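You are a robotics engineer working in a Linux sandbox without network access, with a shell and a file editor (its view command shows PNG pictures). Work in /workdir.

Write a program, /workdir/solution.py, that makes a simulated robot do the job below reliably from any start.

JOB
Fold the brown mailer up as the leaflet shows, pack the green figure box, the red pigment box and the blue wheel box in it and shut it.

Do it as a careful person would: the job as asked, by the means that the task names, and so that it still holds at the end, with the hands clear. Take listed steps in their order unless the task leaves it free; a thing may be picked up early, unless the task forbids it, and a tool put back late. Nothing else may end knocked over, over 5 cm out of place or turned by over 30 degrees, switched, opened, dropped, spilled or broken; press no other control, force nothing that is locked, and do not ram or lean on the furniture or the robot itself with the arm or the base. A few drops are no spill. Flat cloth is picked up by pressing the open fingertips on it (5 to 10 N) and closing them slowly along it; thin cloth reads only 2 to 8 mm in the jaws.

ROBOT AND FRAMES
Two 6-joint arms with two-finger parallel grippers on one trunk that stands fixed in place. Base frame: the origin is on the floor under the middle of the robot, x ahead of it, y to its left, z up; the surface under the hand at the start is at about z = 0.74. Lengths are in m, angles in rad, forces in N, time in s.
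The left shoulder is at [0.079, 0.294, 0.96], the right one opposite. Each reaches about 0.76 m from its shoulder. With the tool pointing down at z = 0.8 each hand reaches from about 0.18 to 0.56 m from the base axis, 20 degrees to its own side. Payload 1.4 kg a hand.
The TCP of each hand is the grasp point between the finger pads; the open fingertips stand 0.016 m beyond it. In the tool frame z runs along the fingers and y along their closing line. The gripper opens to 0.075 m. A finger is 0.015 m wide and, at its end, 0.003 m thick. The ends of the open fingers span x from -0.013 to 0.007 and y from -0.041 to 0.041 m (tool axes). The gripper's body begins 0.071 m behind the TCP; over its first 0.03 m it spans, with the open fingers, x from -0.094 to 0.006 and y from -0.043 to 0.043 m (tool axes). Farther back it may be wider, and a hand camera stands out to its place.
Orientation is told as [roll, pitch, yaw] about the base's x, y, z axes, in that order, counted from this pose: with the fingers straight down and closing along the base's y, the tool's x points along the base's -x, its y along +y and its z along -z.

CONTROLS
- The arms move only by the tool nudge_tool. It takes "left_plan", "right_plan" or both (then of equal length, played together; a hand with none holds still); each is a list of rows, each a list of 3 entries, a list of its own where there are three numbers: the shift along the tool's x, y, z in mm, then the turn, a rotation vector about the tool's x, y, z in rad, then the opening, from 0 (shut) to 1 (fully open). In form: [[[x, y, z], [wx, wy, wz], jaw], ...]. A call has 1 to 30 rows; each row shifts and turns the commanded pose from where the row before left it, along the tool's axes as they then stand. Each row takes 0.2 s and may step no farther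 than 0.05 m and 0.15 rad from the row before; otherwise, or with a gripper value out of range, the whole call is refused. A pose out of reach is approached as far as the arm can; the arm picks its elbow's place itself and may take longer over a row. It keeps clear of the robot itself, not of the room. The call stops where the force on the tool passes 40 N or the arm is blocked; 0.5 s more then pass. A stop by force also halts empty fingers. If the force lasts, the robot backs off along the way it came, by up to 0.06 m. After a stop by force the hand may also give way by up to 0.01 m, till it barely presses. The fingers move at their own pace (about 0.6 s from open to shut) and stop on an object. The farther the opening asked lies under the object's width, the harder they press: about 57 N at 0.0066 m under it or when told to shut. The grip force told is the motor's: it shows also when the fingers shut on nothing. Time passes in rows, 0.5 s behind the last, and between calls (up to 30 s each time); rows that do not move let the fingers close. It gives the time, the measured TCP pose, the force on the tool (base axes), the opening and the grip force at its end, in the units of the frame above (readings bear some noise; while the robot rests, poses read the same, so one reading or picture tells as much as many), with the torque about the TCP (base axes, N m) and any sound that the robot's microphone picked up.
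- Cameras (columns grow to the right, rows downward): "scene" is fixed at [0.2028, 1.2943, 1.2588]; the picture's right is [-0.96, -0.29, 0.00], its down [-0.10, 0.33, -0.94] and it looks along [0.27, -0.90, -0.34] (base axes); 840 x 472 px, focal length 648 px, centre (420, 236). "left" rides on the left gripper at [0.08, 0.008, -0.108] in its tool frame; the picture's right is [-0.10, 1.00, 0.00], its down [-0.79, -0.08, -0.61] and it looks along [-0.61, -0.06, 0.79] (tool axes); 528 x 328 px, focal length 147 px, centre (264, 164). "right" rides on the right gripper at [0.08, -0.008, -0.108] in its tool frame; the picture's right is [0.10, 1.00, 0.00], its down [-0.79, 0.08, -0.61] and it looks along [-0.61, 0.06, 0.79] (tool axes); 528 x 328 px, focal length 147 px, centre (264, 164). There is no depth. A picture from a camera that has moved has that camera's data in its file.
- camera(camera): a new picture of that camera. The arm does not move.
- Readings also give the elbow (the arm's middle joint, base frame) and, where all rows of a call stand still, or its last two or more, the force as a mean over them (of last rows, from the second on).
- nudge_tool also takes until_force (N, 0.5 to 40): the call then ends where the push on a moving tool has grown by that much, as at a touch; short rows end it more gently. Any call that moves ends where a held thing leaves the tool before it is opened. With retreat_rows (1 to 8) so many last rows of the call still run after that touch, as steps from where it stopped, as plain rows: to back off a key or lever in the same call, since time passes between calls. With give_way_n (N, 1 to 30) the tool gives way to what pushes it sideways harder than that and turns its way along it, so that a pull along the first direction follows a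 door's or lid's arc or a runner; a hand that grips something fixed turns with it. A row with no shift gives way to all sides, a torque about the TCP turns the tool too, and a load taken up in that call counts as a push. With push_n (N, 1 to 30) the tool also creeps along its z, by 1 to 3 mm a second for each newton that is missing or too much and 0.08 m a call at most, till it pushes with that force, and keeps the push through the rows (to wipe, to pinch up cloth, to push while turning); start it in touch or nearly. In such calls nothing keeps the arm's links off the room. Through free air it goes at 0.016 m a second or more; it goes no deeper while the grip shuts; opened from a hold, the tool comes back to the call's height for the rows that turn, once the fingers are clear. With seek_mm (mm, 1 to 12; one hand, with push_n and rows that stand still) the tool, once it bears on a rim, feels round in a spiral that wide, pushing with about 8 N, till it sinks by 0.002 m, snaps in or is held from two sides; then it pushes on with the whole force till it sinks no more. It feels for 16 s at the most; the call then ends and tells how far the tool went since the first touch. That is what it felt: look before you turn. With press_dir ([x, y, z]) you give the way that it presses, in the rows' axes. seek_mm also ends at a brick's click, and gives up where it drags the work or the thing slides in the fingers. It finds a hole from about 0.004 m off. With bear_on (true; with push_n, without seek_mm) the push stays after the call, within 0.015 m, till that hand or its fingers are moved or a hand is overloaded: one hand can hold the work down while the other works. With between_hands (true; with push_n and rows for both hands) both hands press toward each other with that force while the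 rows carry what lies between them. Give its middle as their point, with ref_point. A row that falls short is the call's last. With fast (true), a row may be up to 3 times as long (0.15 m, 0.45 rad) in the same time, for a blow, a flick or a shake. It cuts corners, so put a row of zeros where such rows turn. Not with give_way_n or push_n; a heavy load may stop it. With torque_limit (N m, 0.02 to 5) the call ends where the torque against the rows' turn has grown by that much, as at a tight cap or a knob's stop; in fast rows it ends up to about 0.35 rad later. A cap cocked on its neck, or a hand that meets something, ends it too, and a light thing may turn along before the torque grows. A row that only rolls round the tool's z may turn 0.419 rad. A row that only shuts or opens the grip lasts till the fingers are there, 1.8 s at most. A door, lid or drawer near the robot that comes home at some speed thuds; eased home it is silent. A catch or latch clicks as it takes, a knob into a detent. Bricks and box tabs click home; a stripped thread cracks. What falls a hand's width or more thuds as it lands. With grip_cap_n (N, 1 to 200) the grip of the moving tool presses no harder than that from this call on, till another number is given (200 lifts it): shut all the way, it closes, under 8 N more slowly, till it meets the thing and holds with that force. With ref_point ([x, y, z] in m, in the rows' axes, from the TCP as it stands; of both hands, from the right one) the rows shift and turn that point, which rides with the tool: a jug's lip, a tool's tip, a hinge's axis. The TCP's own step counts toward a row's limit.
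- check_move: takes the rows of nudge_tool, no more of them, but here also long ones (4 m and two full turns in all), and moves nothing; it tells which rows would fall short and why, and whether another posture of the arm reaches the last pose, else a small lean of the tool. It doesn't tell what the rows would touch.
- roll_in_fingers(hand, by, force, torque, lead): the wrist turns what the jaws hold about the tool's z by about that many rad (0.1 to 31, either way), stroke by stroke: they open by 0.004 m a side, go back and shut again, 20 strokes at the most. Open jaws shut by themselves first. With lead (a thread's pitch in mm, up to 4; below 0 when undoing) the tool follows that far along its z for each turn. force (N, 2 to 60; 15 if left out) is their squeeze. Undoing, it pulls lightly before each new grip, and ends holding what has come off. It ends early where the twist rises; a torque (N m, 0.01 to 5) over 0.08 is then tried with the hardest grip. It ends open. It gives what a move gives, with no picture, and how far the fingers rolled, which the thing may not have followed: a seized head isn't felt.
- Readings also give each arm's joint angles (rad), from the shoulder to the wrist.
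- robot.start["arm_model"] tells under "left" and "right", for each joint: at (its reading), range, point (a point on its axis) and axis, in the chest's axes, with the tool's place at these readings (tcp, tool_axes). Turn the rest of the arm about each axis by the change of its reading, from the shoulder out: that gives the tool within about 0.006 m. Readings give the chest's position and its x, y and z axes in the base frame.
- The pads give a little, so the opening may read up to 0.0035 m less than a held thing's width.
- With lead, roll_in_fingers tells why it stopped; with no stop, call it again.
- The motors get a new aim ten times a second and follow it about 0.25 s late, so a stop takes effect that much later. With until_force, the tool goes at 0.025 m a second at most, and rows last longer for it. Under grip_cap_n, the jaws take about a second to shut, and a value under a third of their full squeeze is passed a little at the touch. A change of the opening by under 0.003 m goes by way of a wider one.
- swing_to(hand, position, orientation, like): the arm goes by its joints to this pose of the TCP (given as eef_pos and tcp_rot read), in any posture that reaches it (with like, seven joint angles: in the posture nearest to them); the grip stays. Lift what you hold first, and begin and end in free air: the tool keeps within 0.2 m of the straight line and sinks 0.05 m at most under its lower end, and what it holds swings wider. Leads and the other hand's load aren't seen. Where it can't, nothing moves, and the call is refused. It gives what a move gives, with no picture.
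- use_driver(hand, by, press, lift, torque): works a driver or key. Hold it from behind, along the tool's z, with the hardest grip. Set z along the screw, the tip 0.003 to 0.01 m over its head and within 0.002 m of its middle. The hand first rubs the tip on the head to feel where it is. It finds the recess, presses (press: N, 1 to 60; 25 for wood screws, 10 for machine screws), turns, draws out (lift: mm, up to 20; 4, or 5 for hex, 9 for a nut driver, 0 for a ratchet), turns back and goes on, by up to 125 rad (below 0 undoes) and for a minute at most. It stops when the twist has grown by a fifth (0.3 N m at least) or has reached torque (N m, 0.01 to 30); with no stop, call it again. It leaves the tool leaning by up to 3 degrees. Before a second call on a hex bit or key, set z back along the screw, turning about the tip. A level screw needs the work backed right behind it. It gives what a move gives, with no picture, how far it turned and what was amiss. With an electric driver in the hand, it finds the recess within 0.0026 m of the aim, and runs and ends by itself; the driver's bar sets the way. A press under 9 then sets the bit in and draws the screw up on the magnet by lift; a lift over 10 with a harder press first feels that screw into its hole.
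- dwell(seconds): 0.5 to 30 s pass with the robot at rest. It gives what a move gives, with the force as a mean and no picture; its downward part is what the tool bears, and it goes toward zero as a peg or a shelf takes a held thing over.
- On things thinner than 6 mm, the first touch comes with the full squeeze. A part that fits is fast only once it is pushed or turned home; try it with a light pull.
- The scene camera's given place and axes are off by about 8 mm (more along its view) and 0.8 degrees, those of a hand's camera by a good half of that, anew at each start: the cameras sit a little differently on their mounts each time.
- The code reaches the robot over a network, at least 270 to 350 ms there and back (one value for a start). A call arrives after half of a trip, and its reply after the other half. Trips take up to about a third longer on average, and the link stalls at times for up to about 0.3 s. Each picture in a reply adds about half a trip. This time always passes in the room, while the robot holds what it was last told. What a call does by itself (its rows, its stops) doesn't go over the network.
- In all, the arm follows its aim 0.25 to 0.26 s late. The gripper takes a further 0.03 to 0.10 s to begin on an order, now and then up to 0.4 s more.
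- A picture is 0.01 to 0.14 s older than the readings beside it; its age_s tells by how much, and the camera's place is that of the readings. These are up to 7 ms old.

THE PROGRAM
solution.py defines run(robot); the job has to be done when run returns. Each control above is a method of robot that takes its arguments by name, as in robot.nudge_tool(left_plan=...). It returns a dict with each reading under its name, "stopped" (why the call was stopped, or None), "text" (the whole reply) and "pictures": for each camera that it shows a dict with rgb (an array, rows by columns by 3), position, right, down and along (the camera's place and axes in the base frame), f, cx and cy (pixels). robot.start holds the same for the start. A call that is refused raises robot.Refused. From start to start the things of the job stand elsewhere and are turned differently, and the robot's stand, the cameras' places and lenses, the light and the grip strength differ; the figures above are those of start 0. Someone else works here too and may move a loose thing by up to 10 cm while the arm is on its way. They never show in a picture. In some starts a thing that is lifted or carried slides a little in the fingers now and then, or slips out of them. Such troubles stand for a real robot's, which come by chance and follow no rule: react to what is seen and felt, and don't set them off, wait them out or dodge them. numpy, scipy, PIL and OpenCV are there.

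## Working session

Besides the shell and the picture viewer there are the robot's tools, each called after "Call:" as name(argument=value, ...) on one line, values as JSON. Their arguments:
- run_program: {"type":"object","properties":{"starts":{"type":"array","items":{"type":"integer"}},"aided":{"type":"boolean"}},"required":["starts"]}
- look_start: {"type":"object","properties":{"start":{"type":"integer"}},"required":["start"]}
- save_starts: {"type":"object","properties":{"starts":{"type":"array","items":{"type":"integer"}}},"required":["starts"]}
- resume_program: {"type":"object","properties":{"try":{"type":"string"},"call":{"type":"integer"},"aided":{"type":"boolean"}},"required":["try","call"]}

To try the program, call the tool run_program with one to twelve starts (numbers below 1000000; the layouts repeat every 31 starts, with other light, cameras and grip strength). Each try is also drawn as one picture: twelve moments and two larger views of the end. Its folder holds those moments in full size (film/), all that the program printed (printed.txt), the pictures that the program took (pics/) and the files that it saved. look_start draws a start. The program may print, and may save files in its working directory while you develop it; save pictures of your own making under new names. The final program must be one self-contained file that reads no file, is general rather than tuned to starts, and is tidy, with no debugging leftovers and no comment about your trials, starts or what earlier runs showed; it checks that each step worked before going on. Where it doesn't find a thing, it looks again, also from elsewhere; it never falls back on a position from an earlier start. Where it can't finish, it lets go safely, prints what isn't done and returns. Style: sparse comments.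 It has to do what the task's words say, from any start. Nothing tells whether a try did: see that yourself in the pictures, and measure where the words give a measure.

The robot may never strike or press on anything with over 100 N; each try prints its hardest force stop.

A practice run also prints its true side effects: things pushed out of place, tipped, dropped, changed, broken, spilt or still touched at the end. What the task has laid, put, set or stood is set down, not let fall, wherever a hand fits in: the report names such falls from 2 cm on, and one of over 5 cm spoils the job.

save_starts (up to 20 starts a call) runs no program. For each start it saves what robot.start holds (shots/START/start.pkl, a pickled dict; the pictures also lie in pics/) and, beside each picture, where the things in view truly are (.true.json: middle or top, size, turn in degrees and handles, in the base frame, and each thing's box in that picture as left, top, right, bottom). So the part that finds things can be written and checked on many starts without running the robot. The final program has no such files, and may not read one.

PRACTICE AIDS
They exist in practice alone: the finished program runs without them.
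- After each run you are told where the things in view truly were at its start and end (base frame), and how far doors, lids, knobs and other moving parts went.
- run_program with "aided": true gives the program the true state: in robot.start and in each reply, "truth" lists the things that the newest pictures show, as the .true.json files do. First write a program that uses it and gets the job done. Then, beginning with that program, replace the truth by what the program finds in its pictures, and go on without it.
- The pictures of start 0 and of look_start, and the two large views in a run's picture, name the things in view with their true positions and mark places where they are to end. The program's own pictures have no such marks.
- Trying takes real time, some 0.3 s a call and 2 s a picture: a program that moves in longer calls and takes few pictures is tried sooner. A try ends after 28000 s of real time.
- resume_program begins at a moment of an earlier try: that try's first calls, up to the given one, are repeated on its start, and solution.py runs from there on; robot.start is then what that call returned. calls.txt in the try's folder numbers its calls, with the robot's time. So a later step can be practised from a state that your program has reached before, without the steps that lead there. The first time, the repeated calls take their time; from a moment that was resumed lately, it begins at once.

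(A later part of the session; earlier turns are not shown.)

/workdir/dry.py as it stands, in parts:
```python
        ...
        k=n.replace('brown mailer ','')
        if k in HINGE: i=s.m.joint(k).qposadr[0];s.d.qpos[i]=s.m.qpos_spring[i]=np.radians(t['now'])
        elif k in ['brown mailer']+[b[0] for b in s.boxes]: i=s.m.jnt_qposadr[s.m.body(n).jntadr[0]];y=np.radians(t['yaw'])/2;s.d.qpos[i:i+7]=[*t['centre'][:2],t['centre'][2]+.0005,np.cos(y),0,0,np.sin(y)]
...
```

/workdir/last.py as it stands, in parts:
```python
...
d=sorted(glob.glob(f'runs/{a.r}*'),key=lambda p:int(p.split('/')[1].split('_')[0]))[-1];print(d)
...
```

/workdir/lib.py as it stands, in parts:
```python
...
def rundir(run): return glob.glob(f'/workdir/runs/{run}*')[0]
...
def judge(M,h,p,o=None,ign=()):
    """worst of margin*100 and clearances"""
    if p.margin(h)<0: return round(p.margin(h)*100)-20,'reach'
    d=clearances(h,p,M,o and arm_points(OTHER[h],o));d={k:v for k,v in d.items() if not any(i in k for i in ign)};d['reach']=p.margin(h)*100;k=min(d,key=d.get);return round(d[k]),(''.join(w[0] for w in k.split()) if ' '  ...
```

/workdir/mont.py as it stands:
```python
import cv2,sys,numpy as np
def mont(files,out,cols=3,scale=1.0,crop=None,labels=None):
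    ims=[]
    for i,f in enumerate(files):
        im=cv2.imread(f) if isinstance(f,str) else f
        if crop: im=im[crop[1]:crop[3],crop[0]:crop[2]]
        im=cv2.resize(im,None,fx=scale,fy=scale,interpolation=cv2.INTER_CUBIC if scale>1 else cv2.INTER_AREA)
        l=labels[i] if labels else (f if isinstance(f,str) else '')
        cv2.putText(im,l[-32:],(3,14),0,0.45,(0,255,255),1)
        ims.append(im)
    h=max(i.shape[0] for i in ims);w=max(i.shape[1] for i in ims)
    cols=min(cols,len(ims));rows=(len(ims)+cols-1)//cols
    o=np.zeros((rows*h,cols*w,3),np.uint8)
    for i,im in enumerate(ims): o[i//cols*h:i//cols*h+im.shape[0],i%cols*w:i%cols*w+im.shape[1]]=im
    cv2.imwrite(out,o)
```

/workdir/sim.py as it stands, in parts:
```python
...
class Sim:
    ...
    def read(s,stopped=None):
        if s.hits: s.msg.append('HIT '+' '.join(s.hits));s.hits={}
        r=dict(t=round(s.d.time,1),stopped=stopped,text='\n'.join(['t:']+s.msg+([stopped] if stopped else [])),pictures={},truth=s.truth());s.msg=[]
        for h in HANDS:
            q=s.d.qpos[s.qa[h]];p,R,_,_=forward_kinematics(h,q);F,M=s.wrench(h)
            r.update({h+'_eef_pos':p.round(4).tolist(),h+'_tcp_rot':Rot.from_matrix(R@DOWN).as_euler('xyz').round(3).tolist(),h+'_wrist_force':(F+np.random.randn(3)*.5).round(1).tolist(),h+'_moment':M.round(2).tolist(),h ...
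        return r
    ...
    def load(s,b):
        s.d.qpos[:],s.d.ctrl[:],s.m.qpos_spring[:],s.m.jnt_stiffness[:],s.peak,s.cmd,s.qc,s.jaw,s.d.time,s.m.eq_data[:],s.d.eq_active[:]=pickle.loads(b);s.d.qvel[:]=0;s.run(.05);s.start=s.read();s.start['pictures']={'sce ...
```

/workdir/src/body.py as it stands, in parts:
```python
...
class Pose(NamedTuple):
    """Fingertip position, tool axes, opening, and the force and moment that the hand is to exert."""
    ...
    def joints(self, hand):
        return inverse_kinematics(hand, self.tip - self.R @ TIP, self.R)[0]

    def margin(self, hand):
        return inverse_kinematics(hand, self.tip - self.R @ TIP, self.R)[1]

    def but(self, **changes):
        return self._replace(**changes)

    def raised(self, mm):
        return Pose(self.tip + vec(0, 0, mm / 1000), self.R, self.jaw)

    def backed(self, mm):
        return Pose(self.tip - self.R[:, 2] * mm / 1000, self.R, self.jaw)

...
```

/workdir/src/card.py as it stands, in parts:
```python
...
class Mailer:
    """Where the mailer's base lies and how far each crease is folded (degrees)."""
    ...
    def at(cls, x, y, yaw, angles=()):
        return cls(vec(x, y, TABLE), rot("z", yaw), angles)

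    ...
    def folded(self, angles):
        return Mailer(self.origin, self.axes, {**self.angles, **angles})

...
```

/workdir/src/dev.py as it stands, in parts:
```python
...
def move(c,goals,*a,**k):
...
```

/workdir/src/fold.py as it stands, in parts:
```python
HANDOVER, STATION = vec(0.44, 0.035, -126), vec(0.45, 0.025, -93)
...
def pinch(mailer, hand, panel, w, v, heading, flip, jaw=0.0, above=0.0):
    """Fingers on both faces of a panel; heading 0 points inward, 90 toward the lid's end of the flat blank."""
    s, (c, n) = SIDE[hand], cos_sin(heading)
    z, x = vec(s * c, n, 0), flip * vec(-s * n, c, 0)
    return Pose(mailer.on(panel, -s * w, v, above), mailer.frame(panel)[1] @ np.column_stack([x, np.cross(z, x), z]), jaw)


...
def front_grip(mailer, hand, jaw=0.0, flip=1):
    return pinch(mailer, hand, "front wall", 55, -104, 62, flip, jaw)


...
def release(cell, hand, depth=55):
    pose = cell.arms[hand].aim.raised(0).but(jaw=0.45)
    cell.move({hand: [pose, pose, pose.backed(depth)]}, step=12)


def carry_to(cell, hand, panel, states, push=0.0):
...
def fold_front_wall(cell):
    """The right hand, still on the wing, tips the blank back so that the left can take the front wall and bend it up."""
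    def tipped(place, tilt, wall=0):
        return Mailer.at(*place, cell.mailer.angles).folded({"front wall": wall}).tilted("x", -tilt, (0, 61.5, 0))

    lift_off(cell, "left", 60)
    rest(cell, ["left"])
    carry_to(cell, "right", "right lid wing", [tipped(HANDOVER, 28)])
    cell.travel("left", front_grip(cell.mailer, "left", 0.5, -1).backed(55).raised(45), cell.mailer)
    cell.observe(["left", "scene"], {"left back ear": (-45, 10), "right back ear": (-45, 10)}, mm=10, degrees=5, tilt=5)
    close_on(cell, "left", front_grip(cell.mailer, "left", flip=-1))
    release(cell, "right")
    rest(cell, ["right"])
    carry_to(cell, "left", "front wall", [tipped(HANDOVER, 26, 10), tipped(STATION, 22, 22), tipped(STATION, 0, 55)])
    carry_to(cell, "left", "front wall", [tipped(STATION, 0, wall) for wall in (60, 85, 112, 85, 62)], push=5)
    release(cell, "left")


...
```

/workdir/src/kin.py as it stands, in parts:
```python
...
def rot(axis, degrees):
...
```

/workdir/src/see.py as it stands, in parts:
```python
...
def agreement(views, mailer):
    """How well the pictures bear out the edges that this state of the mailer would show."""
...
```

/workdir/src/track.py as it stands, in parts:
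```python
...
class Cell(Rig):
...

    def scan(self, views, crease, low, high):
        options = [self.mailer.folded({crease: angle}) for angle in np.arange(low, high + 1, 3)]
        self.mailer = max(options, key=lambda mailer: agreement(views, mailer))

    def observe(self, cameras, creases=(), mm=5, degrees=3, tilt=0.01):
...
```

```bash
cd /workdir && ./lg
```

```text
# runs/041_start21
start bw:91 rbe:-30 l:-45 rlw:11 M:383,30,-122,0
t 428.4 {'bw': 91.2, 'rbe': -30.5, 'l': -44.8, 'rlw': 10.7}
release R167,120,153 e-1,-1,1 F-1,0,-0 g34 bw:80 l:-35
t 431.4 {'bw': 79.5, 'rbe': -30.4, 'l': -35.0, 'rlw': 9.7}
t 434.7 {'bw': 79.5, 'rbe': -30.3, 'l': -35.0, 'rlw': 9.7}
t 446.0 {'bw': 79.5, 'rbe': -29.9, 'l': -35.0, 'rlw': 9.7}
t 477.3 {'bw': 79.5, 'rbe': -29.6, 'l': -35.0, 'rlw': 9.7}
== r 203 t477.3
== end 203 t477.3
```

```bash
cd /workdir && cat > law.py <<'E'
import numpy as np
def update(s,dt):
    q=s.d.qpos[s.hq];r=s.m.qpos_spring[s.hq]
    s.peak=np.maximum(s.peak,np.abs(q));y=np.radians(17)+.38*np.maximum(0,s.peak-np.radians(17))
    s.m.qpos_spring[s.hq]=np.clip(r,q-y,q+np.maximum(np.radians(27),0*y));x=np.minimum(y,s.peak)/.24+1e-6;s.m.jnt_stiffness[s.hj]=s.k0*np.tanh(x)/x
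E
sed -i "s/s.d.qpos\[i\]=s.m.qpos_spring\[i\]=np.radians(t\['now'\])/s.d.qpos[i]=s.m.qpos_spring[i]=np.radians(t['now']);s.peak[list(HINGE).index(k)]=np.radians(abs(t['now'])\/.62+17)*(abs(t['now'])>5)/" dry.py
python - <<'E'
import re
s=open('src/track.py').read()
s=s.replace('''    def scan(self, views, crease, low, high):
        options = [self.mailer.folded({crease: angle}) for angle in np.arange(low, high + 1, 3)]
        self.mailer = max(options, key=lambda mailer: agreement(views, mailer))
''','''    def scan(self, views, crease, low, high):
        options = [self.mailer.folded({crease: angle}) for angle in np.arange(low, high + 1, 3)]
        self.mailer = max(options, key=lambda mailer: agreement(views, mailer))
''')
open('src/track.py','w').write(s)
s=open('src/fold.py').read()
s=s.replace('''        return Mailer.at(*place, cell.mailer.angles).folded({"front wall": wall}).tilted''','''        return Mailer.at(*place, cell.mailer.angles).folded({"front wall": wall}).tilted''')
s=s.replace('''[tipped(HANDOVER, 28)])''','''[tipped(HANDOVER, 26).folded({"back wall": 62, "lid": -30})])''')
open('src/fold.py','w').write(s)
E
sed -n 150,222p src/see.py; cat lib.py; cat last.py
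```

```text
    if reach > 8:
        panels, flat, pixels, out, alone = (a[alone] for a in (panels, flat, pixels, out, alone))
    if not len(panels):
        return panels, flat, pixels, out, np.zeros(0)
    steps, score = edge_profiles(view, pixels, out, alone, reach)
    best = np.argmax(score * np.exp(-0.25 * (steps / reach) ** 2), axis=1)
    weight = score[np.arange(len(best)), best]
    return panels, flat, pixels + out * steps[best, None], out, weight * (weight > 0.25) * np.where(alone, 1, 0.5)


def agreement(views, mailer):
    """How well the pictures bear out the edges that this state of the mailer would show."""
    frames, total = mailer.frames(), 0.0
    for view in views:
        _, _, pixels, out, alone = visible_edges(view, frames)
        if len(pixels):
            total += (edge_profiles(view, pixels, out, alone, 2)[1].max(1) - np.where(alone, 0.4, 0.25)).sum()
    return total


def find_blank(views):
    """The flat blank's rough place, by matching its outline with the card seen on the table."""
    cell, corner, half = 0.006, vec(-0.25, -0.6), 60
    grid = np.stack(np.meshgrid(np.arange(230), np.arange(250)), -1) * cell + corner
    seen = np.zeros(grid.shape[:2], np.float32)
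    for view in views:
        pixels = view.project(np.dstack([grid, np.full(seen.shape, TABLE)]))
        seen += (2 * cardness(view.sample(view.log, pixels)) - 1) * (view.sample(view.hidden, pixels, 1) == 0)
    found = []
    for yaw in range(-180, 180, 3):
        shape = np.zeros((2 * half + 1,) * 2, np.float32)
        for *_, outline in PANELS.values():
            cv2.fillConvexPoly(shape, np.int32(np.round(outline @ rot("z", yaw)[:2, :2].T / 1000 / cell + half)), 1)
        pattern = 2.5 * shape - 1.5 * cv2.dilate(shape, np.ones((11, 11)))
        _, score, _, at = cv2.minMaxLoc(cv2.matchTemplate(np.clip(seen, -1, 1), pattern, cv2.TM_CCORR))
        found.append((score, *(corner + (vec(*at) + half) * cell), yaw))
    return Mailer.at(*max(found)[1:])


BOXES = {"green figure box": (100, 55), "red pigment box": (90, 50), "blue wheel box": (80, 46)}
BOX_HEIGHT = 16


def box_colour(name, colour):
    r, g, b = np.moveaxis(colour, -1, 0)
    tests = {"green": (g - r > 0.14) & (g - b > 0.09), "red": r - g > 0.22 + 1.7 * np.abs(g - b),
             "blue": (b - r > 0.25) & (b - g > 0.15)}
    return tests[name.split()[0]] & (colour.max(-1) > -1.5)


def footprint(place, size, margin=0.0):
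    corners = vec((1, 1), (-1, 1), (-1, -1), (1, -1)) * (vec(*size) / 2 + margin) / 1000
    return place[:2] + corners @ rot("z", place[2])[:2, :2].T


def find_box(view, name, floor=TABLE):
    """A box's place (x, y, yaw) if the view shows the whole of it lying at that height, else None."""
    size, cell, corner = vec(*BOXES[name]), 0.0015, vec(0.12, -0.52)
    grid = np.stack(np.meshgrid(np.arange(500), np.arange(600)), -1) * cell + corner
    pixels = view.project(np.dstack([grid, np.full(grid.shape[:2], floor + BOX_HEIGHT / 1000)]))
    coloured = view.sample(np.float32(box_colour(name, view.log) & (view.hidden == 0)), pixels) > 0.5
    coloured = cv2.morphologyEx(np.uint8(coloured), cv2.MORPH_CLOSE, cv2.getStructuringElement(cv2.MORPH_ELLIPSE, (15, 15)))
    found = []
    for contour in cv2.findContours(coloured, cv2.RETR_EXTERNAL, cv2.CHAIN_APPROX_SIMPLE)[0]:
        if cv2.contourArea(contour) * (cell * 1000) ** 2 > 0.4 * size.prod():
            top = cv2.convexHull(contour)[:, 0] * cell + corner
            bottom = view.p[:2] + (top - view.p[:2]) * (view.p[2] - floor) / (view.p[2] - floor - BOX_HEIGHT / 1000)
            area, both = cv2.intersectConvexConvex(np.float32(top * 1000), np.float32(bottom * 1000))
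            if area > 0:
                centre, sides, yaw = cv2.minAreaRect(both)
                misfit = np.abs(sorted(sides, reverse=True) - size + 3).max()
                found.append((misfit, centre[0] / 1000, centre[1] / 1000, yaw - 90 * (sides[0] < sides[1])))
    return vec(*min(found)[1:]) if found and min(found)[0] < 17 else None
import sys;sys.path.insert(0,"/workdir")
for f in open('/workdir/parts').read().split(): exec(compile(open(f'/workdir/src/{f}.py').read(),f'/workdir/src/{f}.py','exec'))
import pickle,glob,time,top
from mont import mont
np.set_printoptions(suppress=True,linewidth=190,precision=1)
def draw(v,M,reach=3,sc=1):
    im=v.rgb[...,::-1].copy();im[v.hidden>0]=im[v.hidden>0]//2+np.uint8([60,0,0]);im=cv2.resize(im,None,fx=sc,fy=sc);F=M.frames()
    pa,fl,px,out,w=match_edges(v,F,reach)
    for q,k in zip(v.project(carry(F,pa,fl)),w): cv2.circle(im,tuple(np.int32(((q+.5)*sc-.5)*8)),8,(0,255,0) if k else (0,0,255),-1,16,3)
    return im
class Shot:
    def __init__(s,n): s.start=top.start(n)
    def camera(s,camera): return s.start
def truecam(c,v,M):
    c.expect(M,.01,.01);c.fit([v],(30,20,12,8,5,3,3));return c.support
def rundir(run): return glob.glob(f'/workdir/runs/{run}*')[0]
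def records(run): return pickle.load(open(rundir(run)+'/views.pkl','rb'))
def revive(r):
    v=View.__new__(View);v.__dict__.update(r['v']);v.log=np.log(cv2.GaussianBlur(v.rgb.astype(np.float32),(0,0),.6)+6);v.hidden=np.zeros(v.rgb.shape[:2],np.uint8)
    for h,p in r['arms'].items(): v.hide_arm(h,Pose(*p))
    v.balance();m=r['T']['brown mailer'];v.T=Mailer.at(*m['centre'][:2],m['yaw'],{n:t['now'] for n,t in r['T'].items() if 'now' in t});v.M=r['M'] and Mailer(*r['M']);v.r=r;return v
def judge(M,h,p,o=None,ign=()):
    """worst of margin*100 and clearances"""
    if p.margin(h)<0: return round(p.margin(h)*100)-20,'reach'
    d=clearances(h,p,M,o and arm_points(OTHER[h],o));d={k:v for k,v in d.items() if not any(i in k for i in ign)};d['reach']=p.margin(h)*100;k=min(d,key=d.get);return round(d[k]),(''.join(w[0] for w in k.split()) if ' ' in k else k)
import sys,glob,os
from mont import *
import argparse
ap=argparse.ArgumentParser();ap.add_argument('-r',default='');ap.add_argument('-c',default='scene');ap.add_argument('-s',type=float,default=1);ap.add_argument('-n',type=int,default=3);ap.add_argument('-crop',default='');ap.add_argument('-i',default='1:');ap.add_argument('-q',action='store_true');ap.add_argument('-o',default='a')
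a=ap.parse_args()
d=sorted(glob.glob(f'runs/{a.r}*'),key=lambda p:int(p.split('/')[1].split('_')[0]))[-1];print(d)
if not a.q and os.path.exists(d+'/log.txt'): print(open(d+'/log.txt').read())
fs=sorted(glob.glob(f'{d}/film/*.png')) if a.c=='film' else sorted(glob.glob(f'{d}/pics/*{a.c}.png'),key=lambda p:int(os.path.basename(p).split('_')[0]))
fs=eval(f'fs[{a.i}]') if ':' in a.i else [fs[int(i)] for i in a.i.split(',')]
mont(fs,f'v/{a.o}.png',a.n,a.s,eval(a.crop) if a.crop else None,labels=[os.path.basename(f) for f in fs])
```

```bash
cd /workdir && ./x 'c.mailer=c.mailer.folded({"back wall": 86, "lid": -40, "right lid wing": 12})
fold_front_wall(c);mark("f");hold_front(c,"left");mark("h");fold_ears(c,"right")' -r 039_start21:end
```

```text
resume 039_start21 194
```

Call:
resume_program(try="039_start21", call=194, aided=true)

```text
start 21: the program ran to its end; ended at 451 s after 8 calls; force stops 0; side effects: mailer front is still touched; mailer right dust is still touched; picture: runs/042_start21/film.png
truly, at the start (base frame, m): brown mailer middle [0.433, 0.253, 0.741], turned -86.0 degrees; green figure box middle [0.36, -0.09, 0.748], turned -18.0 degrees; brown mailer inside top [0.437, 0.253, 0.743], turned -86.0 degrees; red pigment box middle [0.724, -0.081, 0.748], turned 67.0 degrees; blue wheel box middle [0.598, -0.004, 0.748], turned -85.0 degrees; brown mailer front wall middle [0.335, 0.246, 0.741], turned to 0.0 degrees (shut 90.0, open 0.0); brown mailer left front ear middle [0.327, 0.373, 0.741], turned to -0.0 degrees (shut 90.0, open 0.0); brown mailer right front ear middle [0.346, 0.118, 0.741], turned to -0.0 degrees (shut 90.0, open 0.0); brown mailer left outer wall middle [0.423, 0.392, 0.741], turned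 to 0.0 degrees (shut 90.0, open 0.0); brown mailer right outer wall middle [0.443, 0.113, 0.741], turned to 0.0 degrees (shut 90.0, open 0.0); brown mailer left wall top middle [0.42, 0.432, 0.741], turned to 0.0 degrees (shut 90.0, open 0.0); brown mailer back wall middle [0.531, 0.26, 0.741], turned to -0.0 degrees (shut 90.0, open 0.0); brown mailer right wall top middle [0.446, 0.073, 0.741], turned to 0.0 degrees (shut 90.0, open 0.0); brown mailer right inner wall middle [0.449, 0.034, 0.741], turned to 0.0 degrees (shut 90.0, open 0.0); brown mailer left inner wall middle [0.417, 0.471, 0.741], turned to 0.0 degrees (shut 90.0, open 0.0); brown mailer left back ear middle [0.52, 0.387, 0.741], turned to 0.0 degrees (shut 90.0, open 0.0)
truly, at the end (base frame, m): brown mailer middle [0.449, 0.036, 0.769], turned -126.0 degrees; green figure box middle [0.351, -0.327, 0.748], turned 0.0 degrees; brown mailer inside top [0.453, 0.033, 0.769], turned -126.0 degrees; red pigment box middle [0.57, -0.326, 0.748], turned 0.0 degrees; blue wheel box middle [0.459, -0.326, 0.748], turned -2.0 degrees; brown mailer right lid wing middle [0.518, -0.163, 0.801], turned to 10.5 degrees (shut 90.0, open 0.0); brown mailer left front ear middle [0.453, 0.191, 0.808], turned to 0.2 degrees (shut 90.0, open 0.0); brown mailer front wall middle [0.376, 0.089, 0.806], turned to 0.4 degrees (shut 90.0, open 0.0); brown mailer right back ear middle [0.443, -0.118, 0.763], turned to -6.2 degrees (shut 90.0, open 0.0); brown mailer left outer wall middle [0.532, 0.149, 0.771], turned to 0.0 degrees (shut 90.0, open 0.0); brown mailer lid middle [0.589, -0.067, 0.797], turned to -32.5 degrees (shut 90.0, open 0.0); brown mailer tuck flap middle [0.663, -0.122, 0.807], turned to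 0.1 degrees (shut 90.0, open 0.0); brown mailer back wall middle [0.518, -0.015, 0.768], turned to 60.8 degrees (shut 90.0, open 0.0); brown mailer left inner wall middle [0.579, 0.212, 0.772], turned to -0.0 degrees (shut 90.0, open 0.0); brown mailer right outer wall middle [0.366, -0.077, 0.767], turned to 0.0 degrees (shut 90.0, open 0.0); brown mailer right front ear middle [0.301, -0.015, 0.804], turned to 0.1 degrees (shut 90.0, open 0.0)
truly, parts that move: brown mailer front wall turns from 90 (shut) to 0 (open) degrees: 0 at the start, 0 to 1.3 on the way, 0.4 at the end; brown mailer left front ear turns from 90 (shut) to 0 (open) degrees: -0 at the start, -0 to 0.2 on the way, 0.2 at the end; brown mailer right front ear turns from 90 (shut) to 0 (open) degrees: -0 at the start, -0 to 0.1 on the way, 0.1 at the end; brown mailer left outer wall turns from 90 (shut) to 0 (open) degrees: 0 at the start, 0 to 0.3 on the way, 0 at the end; brown mailer right outer wall turns from 90 (shut) to 0 (open) degrees: 0 at the start, 0 to 0 on the way, 0 at the end; brown mailer left wall top turns from 90 (shut) to 0 (open) degrees: 0 at the start, 0 to 0.1 on the way, 0.1 at the end; brown mailer back wall turns from 90 (shut) to 0 (open) degrees: -0 at the start, -0 to 91.3 on the way, 60.8 at the end; brown mailer right wall top turns from 90 (shut) to 0 (open) degrees: 0 at the start, 0 to 0 on the way, -0 at the end
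```

```bash
cd /workdir && ./lg
```

```text
# runs/042_start21
start bw:91 rbe:-30 l:-45 rlw:11 M:383,30,-122,0
lift_off L44,-38,67 e-1,0,2 F1,0,-1 bw:83 l:-37 M:378,35,-123,0
carry_to R95,222,61 e-1,-1,3 F-0,-2,1 g2.1 bw:62 rbe:-6 l:-32 M:450,36,-126,24
 est-true 7.4,0.9,0.0 rbe+6 s0.88
close_on L-55,-104,1 e-0,-0,0 F0,-0,-1 g2.1 M:449,36,-126,22
release R134,138,105 e-1,-2,3 F0,-1,0 g2.1 
TROUBLE a pose is out of the right arm's reach ['main:1202', 'fold_front_wall:1044', 'release:1022']
== end 202 t451.2
```

```bash
cd /workdir && python - <<'E'
s=open('src/fold.py').read()
s=s.replace('''    pose = cell.arms[hand].aim.raised(0).but(jaw=0.45)
    cell.move({hand: [pose, pose, pose.backed(depth)]}, step=12)
''','''    pose = cell.arms[hand].aim.raised(0).but(jaw=0.45)
    exits = [pose.but(tip=pose.tip - pose.R @ rot("y", slant)[:, 2] * depth / 1000) for slant in (0, 25, -25, 50, -50)]
    cell.move({hand: [pose, pose, max(exits, key=lambda way: min(way.margin(hand), 0.06))]}, step=12)
''')
open('src/fold.py','w').write(s)
E
cat > /tmp/t.py <<'E'
exec(open('/workdir/lib.py').read())
st=pickle.loads(pickle.load(open(rundir('042')+'/marks.pkl','rb'))['end'][1])
pose=Pose(*st['arms']['right']['aim']);print(pose.tip*1000,pose.joints('right')*57.3,pose.margin('right'))
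for slant in (0,25,-25,50,-50):
    p=pose.but(tip=pose.tip - pose.R @ rot("y", slant)[:, 2] * .055);print(slant,p.tip*1000,p.margin('right'),p.joints('right')*57.3)
E
python /tmp/t.py; grep -n -i "range\|limit" src/kin.py
```

```text
[ 514.6 -171.9  798. ] [ -6.   85.5  36.2  79.3  12.5 -20.6] 0.1511060327900442
0 [ 513.3 -225.7  809. ] -0.4144866910086584 [-12.1  96.4  13.8 111.8  15.7 -42.2]
25 [ 536.6 -221.4  807.7] -0.6347429461683003 [-11.1  96.1  13.8 109.3  15.1 -39.3]
-25 [ 490.2 -220.1  808.3] -0.2863529753636045 [-12.   90.3  27.  104.4  15.6 -42. ]
50 [ 555.9 -207.7  804.5] -0.8115688023972831 [ -9.3  95.9  13.8 103.9  14.  -33.5]
-50 [ 471.6 -205.3  805.7] 0.004719001950021617 [-10.7  78.5  51.7  87.7  14.8 -38.1]
13:JOINT_RANGE = np.array([[-2.583, 3.019], [-1.536, 2.059], [0.035, 3.054],
47:    """Joint angles for a TCP pose, and the smallest distance to a joint limit (below 0: out of reach)."""
62:    margin = min((q - JOINT_RANGE[:, 0]).min(), (JOINT_RANGE[:, 1] - q).min(), (1 - cos_bend) * 2)
```

```bash
cd /workdir && python - <<'E'
s=open('src/fold.py').read()
s=s.replace('''[pose.but(tip=pose.tip - pose.R @ rot("y", slant)[:, 2] * depth / 1000) for slant in (0, 25, -25, 50, -50)]''','''[pose.but(R=pose.R @ rot("y", slant)).backed(depth) for slant in (0, 15, -15, 30, -30, 45, -45)]''')
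open('src/fold.py','w').write(s)
E
./x 'c.mailer=c.mailer.folded({"back wall": 86, "lid": -40, "right lid wing": 12})
fold_front_wall(c);mark("f");hold_front(c,"left");mark("h");fold_ears(c,"right")' -r 039_start21:end
```

```text
resume 039_start21 194
```

Call:
resume_program(try="039_start21", call=194, aided=true)

```text
start 21: the program ran to its end; ended at 521 s after 32 calls; force stops 0; side effects: mailer front is still touched; picture: runs/043_start21/film.png
truly, at the start (base frame, m): brown mailer middle [0.433, 0.253, 0.741], turned -86.0 degrees; green figure box middle [0.36, -0.09, 0.748], turned -18.0 degrees; brown mailer inside top [0.437, 0.253, 0.743], turned -86.0 degrees; red pigment box middle [0.724, -0.081, 0.748], turned 67.0 degrees; blue wheel box middle [0.598, -0.004, 0.748], turned -85.0 degrees; brown mailer front wall middle [0.335, 0.246, 0.741], turned to 0.0 degrees (shut 90.0, open 0.0); brown mailer left front ear middle [0.327, 0.373, 0.741], turned to -0.0 degrees (shut 90.0, open 0.0); brown mailer right front ear middle [0.346, 0.118, 0.741], turned to -0.0 degrees (shut 90.0, open 0.0); brown mailer left outer wall middle [0.423, 0.392, 0.741], turned to 0.0 degrees (shut 90.0, open 0.0); brown mailer right outer wall middle [0.443, 0.113, 0.741], turned to 0.0 degrees (shut 90.0, open 0.0); brown mailer left wall top middle [0.42, 0.432, 0.741], turned to 0.0 degrees (shut 90.0, open 0.0); brown mailer back wall middle [0.531, 0.26, 0.741], turned to -0.0 degrees (shut 90.0, open 0.0); brown mailer right wall top middle [0.446, 0.073, 0.741], turned to 0.0 degrees (shut 90.0, open 0.0); brown mailer right inner wall middle [0.449, 0.034, 0.741], turned to 0.0 degrees (shut 90.0, open 0.0); brown mailer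 left inner wall middle [0.417, 0.471, 0.741], turned to 0.0 degrees (shut 90.0, open 0.0); brown mailer left back ear middle [0.52, 0.387, 0.741], turned to 0.0 degrees (shut 90.0, open 0.0)
truly, at the end (base frame, m): brown mailer middle [0.451, 0.022, 0.742], turned -93.0 degrees; green figure box middle [0.351, -0.327, 0.748], turned 0.0 degrees; brown mailer inside top [0.455, 0.021, 0.743], turned -93.0 degrees; red pigment box middle [0.57, -0.326, 0.748], turned 0.0 degrees; blue wheel box middle [0.459, -0.326, 0.748], turned -2.0 degrees; brown mailer front wall middle [0.391, 0.024, 0.778], turned to 91.3 degrees (shut 90.0, open 0.0); brown mailer left front ear middle [0.397, 0.152, 0.777], turned to 0.2 degrees (shut 90.0, open 0.0); brown mailer right front ear middle [0.414, -0.078, 0.776], turned to 87.7 degrees (shut 90.0, open 0.0); brown mailer left outer wall middle [0.458, 0.161, 0.742], turned to 0.2 degrees (shut 90.0, open 0.0); brown mailer right outer wall middle [0.445, -0.118, 0.742], turned to 0.1 degrees (shut 90.0, open 0.0); brown mailer left wall top middle [0.46, 0.201, 0.742], turned to 0.1 degrees (shut 90.0, open 0.0); brown mailer right wall top middle [0.443, -0.158, 0.742], turned to -0.0 degrees (shut 90.0, open 0.0); brown mailer right back ear middle [0.528, -0.11, 0.77], turned to -8.0 degrees (shut 90.0, open 0.0); brown mailer back wall middle [0.532, 0.018, 0.773], turned to 58.5 degrees (shut 90.0, open 0.0); brown mailer left back ear middle [0.54, 0.145, 0.77], turned to -7.8 degrees (shut 90.0, open 0.0); brown mailer right inner wall middle [0.441, -0.197, 0.742], turned to -0.0 degrees (shut 90.0, open 0.0)
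truly, parts that move: brown mailer front wall turns from 90 (shut) to 0 (open) degrees: 0 at the start, 0 to 91.3 on the way, 91.3 at the end; brown mailer left front ear turns from 90 (shut) to 0 (open) degrees: -0 at the start, -0 to 0.2 on the way, 0.2 at the end; brown mailer right front ear turns from 90 (shut) to 0 (open) degrees: -0 at the start, -0 to 154 on the way, 87.7 at the end; brown mailer left outer wall turns from 90 (shut) to 0 (open) degrees: 0 at the start, 0 to 0.7 on the way, 0.2 at the end; brown mailer right outer wall turns from 90 (shut) to 0 (open) degrees: 0 at the start, 0 to 0.5 on the way, 0.1 at the end; brown mailer left wall top turns from 90 (shut) to 0 (open) degrees: 0 at the start, 0 to 0.1 on the way, 0.1 at the end; brown mailer back wall turns from 90 (shut) to 0 (open) degrees: -0 at the start, -0 to 91.3 on the way, 58.5 at the end; brown mailer right wall top turns from 90 (shut) to 0 (open) degrees: 0 at the start, 0 to 0 on the way, -0 at the end
```

```bash
cd /workdir && ./lg
```

```text
# runs/043_start21
start bw:91 rbe:-30 l:-45 rlw:11 M:383,30,-122,0
lift_off L44,-39,66 e-1,-1,1 F1,-0,-1 bw:83 l:-36 M:377,35,-123,0
fold_front_w L-215,-168,242 e0,-3,2 F-1,-1,-1 lbe:-30
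carry_to R95,222,61 e-1,-0,3 F1,-2,1 g2.1 bw:62 rbe:-6 l:-33 M:449,35,-126,23
 est-true 5.9,3.2,0.2 s0.91
close_on L-55,-104,1 e-0,-0,0 F0,-1,-1 g2.1 
release R186,155,117 e0,0,-1 F1,0,-0 g34 lbe:-12 rbe:-8
carry_to L13,-89,-7 e-1,6,21 F1,-2,3 g2.1 fw:39 lbe:-5 M:458,8,-94,11
carry_to L-57,-86,36 e-2,-5,-3 F-0,1,2 g2.1 fw:64 lbe:-16 rbe:-13 M:442,23,-92,1
release L-81,-105,83 e-0,-1,1 F1,0,-0 g34 fw:52 bw:66
== f 207 t468.0
 est-true -0.1,3.4,0.7 fw-3 lfe-4 s0.89
close_on L-54,-89,35 e1,1,2 F0,-1,1 g2.1 fw:49
carry_to L-52,-50,45 e2,1,1 F-0,-1,6 g2.1 fw:91 lbe:-12 M:450,19,-93,0
== h 214 t489.6
 est-true 0.5,4.1,-0.1 s0.93
fold_ears R88,23,91 e-1,-0,0 F-0,0,-1 bw:57 rbe:-7 M:452,22,-92,0
fold_ears R169,-1,130 e-1,-1,0 F-1,-1,-0 lbe:-7
 est-true 1.2,4.4,0.1 rbe-5 s0.94
fold_ears R82,-39,90 e-1,-0,-0 F0,-2,-1 rfe:88
== end 226 t520.5
```

```bash
cd /workdir && ls runs/043_start21/film; python last.py -c film -i=7:13 -q -n 3 -s 0.75 -crop '(200,60,720,420)'
```

```text
00_428s.png
01_428s.png
02_428s.png
03_444s.png
04_468s.png
05_468s.png
06_479s.png
07_479s.png
08_493s.png
09_509s.png
10_509s.png
11_521s.png
runs/043_start21
```

View /workdir/v/a.png

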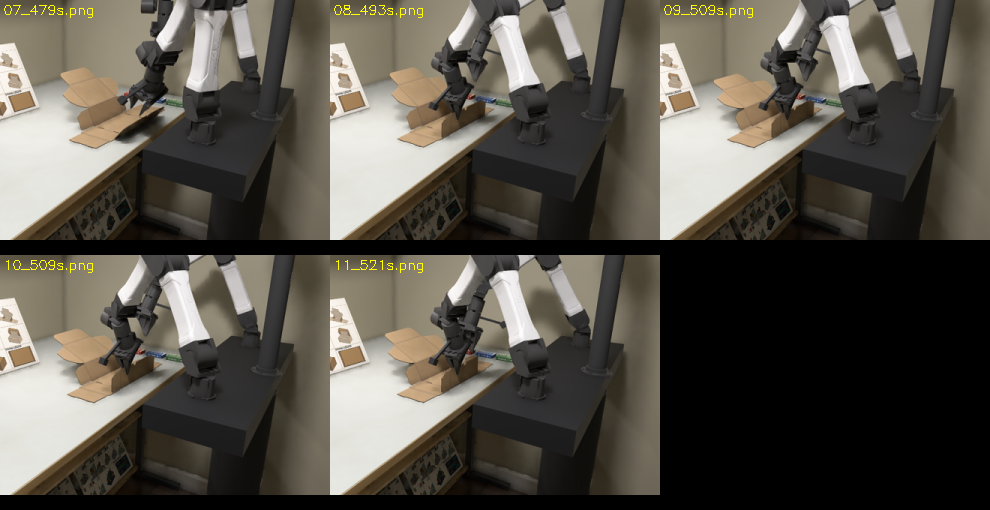

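```bash
cd /workdir && ./x 'hand="right"
c.travel(hand, finger(c.mailer, hand, 170, 0, 130, 25, 10), c.mailer)
c.observe([hand, "scene"], {f"{hand} back ear": (-50, 120)});say({short(n):round(a) for n,a in c.mailer.angles.items()})
stroke = ear_stroke(c.mailer, hand, "back")
c.travel(hand, stroke[0].backed(50), c.mailer)
for p in stroke[:6]: c.move({hand:p},step=10);c.picture("right")' -r 043_start21:h
```

```text
resume 043_start21 214
```

Call:
resume_program(try="043_start21", call=214, aided=true)

```text
start 21: the program ran to its end; ended at 508 s after 16 calls; force stops 0; side effects: mailer front is still touched; picture: runs/044_start21/film.png
truly, at the start (base frame, m): brown mailer middle [0.433, 0.253, 0.741], turned -86.0 degrees; green figure box middle [0.36, -0.09, 0.748], turned -18.0 degrees; brown mailer inside top [0.437, 0.253, 0.743], turned -86.0 degrees; red pigment box middle [0.724, -0.081, 0.748], turned 67.0 degrees; blue wheel box middle [0.598, -0.004, 0.748], turned -85.0 degrees; brown mailer front wall middle [0.335, 0.246, 0.741], turned to 0.0 degrees (shut 90.0, open 0.0); brown mailer left front ear middle [0.327, 0.373, 0.741], turned to -0.0 degrees (shut 90.0, open 0.0); brown mailer right front ear middle [0.346, 0.118, 0.741], turned to -0.0 degrees (shut 90.0, open 0.0); brown mailer left outer wall middle [0.423, 0.392, 0.741], turned to 0.0 degrees (shut 90.0, open 0.0); brown mailer right outer wall middle [0.443, 0.113, 0.741], turned to 0.0 degrees (shut 90.0, open 0.0); brown mailer left wall top middle [0.42, 0.432, 0.741], turned to 0.0 degrees (shut 90.0, open 0.0); brown mailer back wall middle [0.531, 0.26, 0.741], turned to -0.0 degrees (shut 90.0, open 0.0); brown mailer right wall top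 middle [0.446, 0.073, 0.741], turned to 0.0 degrees (shut 90.0, open 0.0); brown mailer right inner wall middle [0.449, 0.034, 0.741], turned to 0.0 degrees (shut 90.0, open 0.0); brown mailer left inner wall middle [0.417, 0.471, 0.741], turned to 0.0 degrees (shut 90.0, open 0.0); brown mailer left back ear middle [0.52, 0.387, 0.741], turned to 0.0 degrees (shut 90.0, open 0.0)
truly, at the end (base frame, m): brown mailer middle [0.453, 0.023, 0.741], turned -92.0 degrees; green figure box middle [0.351, -0.327, 0.748], turned 0.0 degrees; brown mailer inside top [0.457, 0.023, 0.743], turned -92.0 degrees; red pigment box middle [0.57, -0.326, 0.748], turned 0.0 degrees; blue wheel box middle [0.459, -0.326, 0.748], turned -2.0 degrees; brown mailer front wall middle [0.392, 0.025, 0.778], turned to 91.2 degrees (shut 90.0, open 0.0); brown mailer right outer wall middle [0.449, -0.117, 0.742], turned to 0.1 degrees (shut 90.0, open 0.0); brown mailer left front ear middle [0.397, 0.153, 0.777], turned to 0.2 degrees (shut 90.0, open 0.0); brown mailer right back ear middle [0.535, -0.107, 0.767], turned to -5.7 degrees (shut 90.0, open 0.0); brown mailer right wall top middle [0.447, -0.157, 0.742], turned to -0.0 degrees (shut 90.0, open 0.0); brown mailer right front ear middle [0.388, -0.103, 0.777], turned to 0.1 degrees (shut 90.0, open 0.0); brown mailer right inner wall middle [0.446, -0.196, 0.742], turned to -0.0 degrees (shut 90.0, open 0.0); brown mailer left outer wall middle [0.458, 0.163, 0.742], turned to 0.3 degrees (shut 90.0, open 0.0); brown mailer right lid wing middle [0.612, -0.101, 0.822], turned to 9.3 degrees (shut 90.0, open 0.0); brown mailer left wall top middle [0.459, 0.203, 0.742], turned to 0.1 degrees (shut 90.0, open 0.0); brown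 mailer back wall middle [0.538, 0.02, 0.77], turned to 51.2 degrees (shut 90.0, open 0.0)
truly, parts that move: brown mailer front wall turns from 90 (shut) to 0 (open) degrees: 0 at the start, 0 to 92.2 on the way, 91.2 at the end; brown mailer left front ear turns from 90 (shut) to 0 (open) degrees: -0 at the start, -0 to 0.2 on the way, 0.2 at the end; brown mailer right front ear turns from 90 (shut) to 0 (open) degrees: -0 at the start, -0 to 0.1 on the way, 0.1 at the end; brown mailer left outer wall turns from 90 (shut) to 0 (open) degrees: 0 at the start, 0 to 0.7 on the way, 0.3 at the end; brown mailer right outer wall turns from 90 (shut) to 0 (open) degrees: 0 at the start, 0 to 0.5 on the way, 0.1 at the end; brown mailer left wall top turns from 90 (shut) to 0 (open) degrees: 0 at the start, 0 to 0.1 on the way, 0.1 at the end; brown mailer back wall turns from 90 (shut) to 0 (open) degrees: -0 at the start, -0 to 91.3 on the way, 51.2 at the end; brown mailer right wall top turns from 90 (shut) to 0 (open) degrees: 0 at the start, 0 to 0 on the way, -0 at the end
```

```bash
cd /workdir && ./lg; python last.py -c right -i=0:6 -q -n 3 -s 0.75
```

```text
# runs/044_start21
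start fw:91 bw:66 lbe:-12 rbe:-12 l:-32 rlw:10 M:450,19,-93,0
 est-true 0.7,3.8,-0.1 s0.94
{'b': 0, 'fw': 92, 'bw': 65, 'l': -31, 'tf': 0, 'lfe': 1, 'lbe': -13, 'llw': -1, 'low': -2, 'lwt': 2, 'liw': 1, 'rfe': 0, 'rbe': -11, 'rlw': 11, 'row': -2, 'rwt': 1, 'riw': 2}
main R144,110,28 e10,6,3 F2,0,2 bw:36 rbe:-7 M:454,23,-92,1
main R146,92,29 e3,-0,-2 F0,2,-2 bw:50
main R145,76,37 e0,-2,-1 F-0,-1,-0 
main R141,63,43 e-1,-2,-1 F1,2,-1 
main R132,50,50 e-3,-2,0 F-1,1,-1 
main R119,39,55 e-4,-4,1 F-0,1,-2 
== end 230 t507.7
runs/044_start21
```

View /workdir/v/a.png

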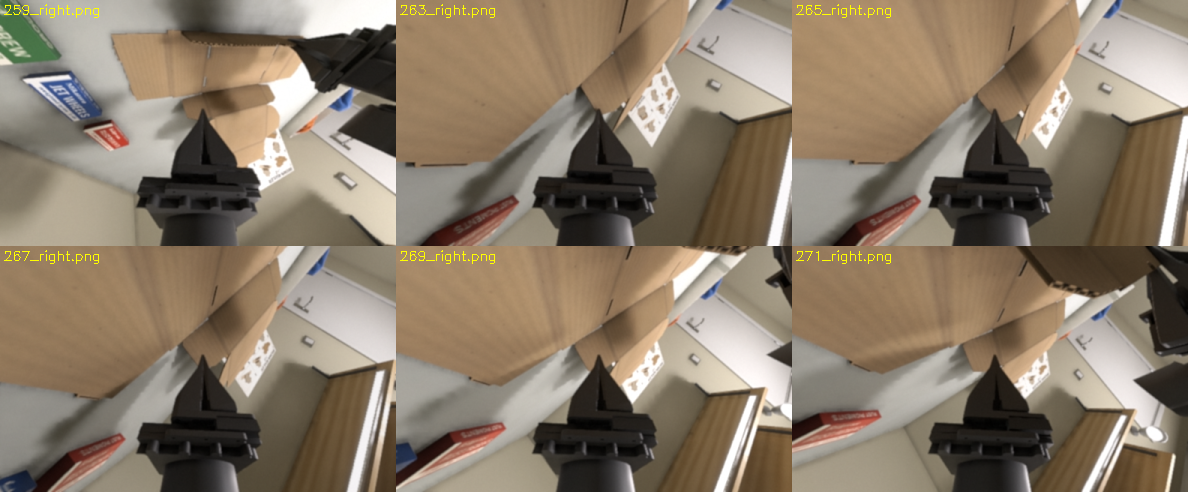

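```bash
cd /workdir && ./x 'spy.quiet=1
def W(*a): carry_to(c,"left","front wall",[c.mailer.folded({"front wall":x}) for x in a],push=6)
def A(): release(c,"left");spy.camera(camera="scene");say("rest",spy.truth().angles["front wall"])
W(112);W(60,112,60,112,60);A();hold_front(c,"left");W(112);spy.dwell(seconds=30);W(60);A();hold_front(c,"left");W(128);W(60);A()' -r 043_start21:h
```

```text
resume 043_start21 214
```

Call:
resume_program(try="043_start21", call=214, aided=true)

```text
start 21: the program ran to its end; ended at 562 s after 22 calls; force stops 0; side effects: mailer front is still touched; picture: runs/045_start21/film.png
truly, at the start (base frame, m): brown mailer middle [0.433, 0.253, 0.741], turned -86.0 degrees; green figure box middle [0.36, -0.09, 0.748], turned -18.0 degrees; brown mailer inside top [0.437, 0.253, 0.743], turned -86.0 degrees; red pigment box middle [0.724, -0.081, 0.748], turned 67.0 degrees; blue wheel box middle [0.598, -0.004, 0.748], turned -85.0 degrees; brown mailer front wall middle [0.335, 0.246, 0.741], turned to 0.0 degrees (shut 90.0, open 0.0); brown mailer left front ear middle [0.327, 0.373, 0.741], turned to -0.0 degrees (shut 90.0, open 0.0); brown mailer right front ear middle [0.346, 0.118, 0.741], turned to -0.0 degrees (shut 90.0, open 0.0); brown mailer left outer wall middle [0.423, 0.392, 0.741], turned to 0.0 degrees (shut 90.0, open 0.0); brown mailer right outer wall middle [0.443, 0.113, 0.741], turned to 0.0 degrees (shut 90.0, open 0.0); brown mailer left wall top middle [0.42, 0.432, 0.741], turned to 0.0 degrees (shut 90.0, open 0.0); brown mailer back wall middle [0.531, 0.26, 0.741], turned to -0.0 degrees (shut 90.0, open 0.0); brown mailer right wall top middle [0.446, 0.073, 0.741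], turned to 0.0 degrees (shut 90.0, open 0.0); brown mailer right inner wall middle [0.449, 0.034, 0.741], turned to 0.0 degrees (shut 90.0, open 0.0); brown mailer left inner wall middle [0.417, 0.471, 0.741], turned to 0.0 degrees (shut 90.0, open 0.0); brown mailer left back ear middle [0.52, 0.387, 0.741], turned to 0.0 degrees (shut 90.0, open 0.0)
truly, at the end (base frame, m): brown mailer middle [0.448, 0.018, 0.742], turned -93.0 degrees; green figure box middle [0.351, -0.327, 0.748], turned 0.0 degrees; brown mailer inside top [0.452, 0.018, 0.743], turned -93.0 degrees; red pigment box middle [0.57, -0.326, 0.748], turned 0.0 degrees; blue wheel box middle [0.459, -0.326, 0.748], turned -2.0 degrees; brown mailer left front ear middle [0.395, 0.149, 0.777], turned to 0.2 degrees (shut 90.0, open 0.0); brown mailer front wall middle [0.388, 0.022, 0.778], turned to 92.1 degrees (shut 90.0, open 0.0); brown mailer left outer wall middle [0.456, 0.158, 0.742], turned to 0.1 degrees (shut 90.0, open 0.0); brown mailer left wall top middle [0.459, 0.198, 0.742], turned to 0.1 degrees (shut 90.0, open 0.0); brown mailer back wall middle [0.522, 0.014, 0.777], turned to 70.0 degrees (shut 90.0, open 0.0); brown mailer left back ear middle [0.536, 0.14, 0.773], turned to -16.2 degrees (shut 90.0, open 0.0); brown mailer left inner wall middle [0.461, 0.237, 0.742], turned to -0.1 degrees (shut 90.0, open 0.0); brown mailer right front ear middle [0.381, -0.106, 0.777], turned to 0.1 degrees (shut 90.0, open 0.0); brown mailer left lid wing middle [0.588, 0.13, 0.848], turned to 0.1 degrees (shut 90.0, open 0.0); brown mailer lid middle [0.581, 0.011, 0.848], turned to -32.2 degrees (shut 90.0, open 0.0); brown mailer right outer wall middle [0.441, -0.122, 0.742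], turned to 0.0 degrees (shut 90.0, open 0.0)
truly, parts that move: brown mailer front wall turns from 90 (shut) to 0 (open) degrees: 0 at the start, 0 to 112 on the way, 92.1 at the end; brown mailer left front ear turns from 90 (shut) to 0 (open) degrees: -0 at the start, -0 to 0.2 on the way, 0.2 at the end; brown mailer right front ear turns from 90 (shut) to 0 (open) degrees: -0 at the start, -0 to 0.1 on the way, 0.1 at the end; brown mailer left outer wall turns from 90 (shut) to 0 (open) degrees: 0 at the start, 0 to 0.2 on the way, 0.1 at the end; brown mailer right outer wall turns from 90 (shut) to 0 (open) degrees: 0 at the start, 0 to 0.1 on the way, 0 at the end; brown mailer left wall top turns from 90 (shut) to 0 (open) degrees: 0 at the start, 0 to 0.1 on the way, 0.1 at the end; brown mailer back wall turns from 90 (shut) to 0 (open) degrees: -0 at the start, -0 to 70.3 on the way, 70 at the end; brown mailer right wall top turns from 90 (shut) to 0 (open) degrees: 0 at the start, 0 to 0 on the way, 0 at the end
```

```bash
cd /workdir && ./lg
```

```text
# runs/045_start21
start fw:91 bw:66 lbe:-12 rbe:-13 l:-32 rlw:10 M:450,19,-93,0
carry_to L-53,-46,42 e2,0,1 F1,-2,4 g2.1 fw:111
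carry_to L-52,-83,41 e3,-0,3 F1,2,2 g2.4 fw:60 bw:70 lbe:-17
release L-80,-108,82 e1,-1,2 F1,1,1 g34 fw:58
rest 57.9
 est-true -1.9,6.5,0.8 rfe-5 s0.82
close_on L-54,-84,39 e1,2,2 F-1,-0,0 g2.1 fw:55
carry_to L-55,-57,46 e-0,0,2 F-2,-2,7 g2.4 fw:91
carry_to L-56,-45,43 e-1,1,2 F-2,-2,7 g2.4 fw:112
carry_to L-56,-83,41 e-1,0,3 F-0,0,5 g2.4 fw:60
rest 59.8
 est-true -1.6,6.7,1.0 rfe-7 s0.84
carry_to L-56,-58,44 e-0,-0,-0 F-1,-2,7 g2.1 fw:92 M:448,18,-93,0
TROUBLE a pose is out of the left arm's reach ['main:1205', 'W:1203', 'carry_to:1030']
== end 236 t561.6
```

```bash
cd /workdir && cat > /tmp/t.py <<'E'
exec(open('/workdir/lib.py').read())
for place in [(.44,.035,-126),(.42,.035,-126),(.42,.035,-115),(.44,.06,-126),(.41,.04,-105),(.40,.04,-115)]:
    M=Mailer.at(*place);o=[]
    for fw in (30,55,80,112):
        S=M.folded({'front wall':fw,'back wall':80,'lid':-35});o.append(judge(S,'left',front_grip(S,'left',flip=-1),None,['front wall']))
    print(place,o);o=[]
    for w,l,g in ((90,-10,10),(120,-30,-15),(140,-50,-15),(160,-72,-15),(110,-50,0),(82,-38,12)):
        S=M.folded({'front wall':60,'back wall':w,'lid':l,'right lid wing':g});p=pinch(S,'right','right lid wing',124,198,-35,-1);o.append(judge(S,'right',p,front_grip(S,'left',flip=-1),['right lid wing']))
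    print('   ',o,judge(S,'right',p.backed(55),None,['right lid wing']))
E
python /tmp/t.py
```

```text
(0.44, 0.035, -126) [(-3, 'table'), (0, 'lfe'), (0, 'lfe'), (-55, 'reach')]
    [(29, 'lid'), (29, 'lid'), (29, 'lid'), (29, 'lid'), (29, 'lid'), (29, 'lid')] (55, 'reach')
(0.42, 0.035, -126) [(-3, 'table'), (0, 'lfe'), (0, 'lfe'), (-34, 'reach')]
    [(29, 'lid'), (29, 'lid'), (29, 'lid'), (29, 'lid'), (29, 'lid'), (29, 'lid')] (55, 'reach')
(0.42, 0.035, -115) [(-3, 'table'), (0, 'lfe'), (0, 'lfe'), (0, 'lfe')]
    [(29, 'lid'), (29, 'lid'), (29, 'lid'), (29, 'lid'), (29, 'lid'), (29, 'lid')] (51, 'reach')
(0.44, 0.06, -126) [(-3, 'table'), (0, 'lfe'), (0, 'lfe'), (-57, 'reach')]
    [(29, 'lid'), (29, 'lid'), (29, 'lid'), (29, 'lid'), (29, 'lid'), (29, 'lid')] (57, 'reach')
(0.41, 0.04, -105) [(-44, 'reach'), (0, 'lfe'), (0, 'lfe'), (0, 'lfe')]
    [(29, 'lid'), (29, 'lid'), (29, 'lid'), (29, 'lid'), (29, 'lid'), (29, 'lid')] (19, 'reach')
(0.4, 0.04, -115) [(-3, 'table'), (0, 'lfe'), (0, 'lfe'), (0, 'lfe')]
    [(29, 'lid'), (29, 'lid'), (29, 'lid'), (29, 'lid'), (29, 'lid'), (29, 'lid')] (52, 'reach')
```

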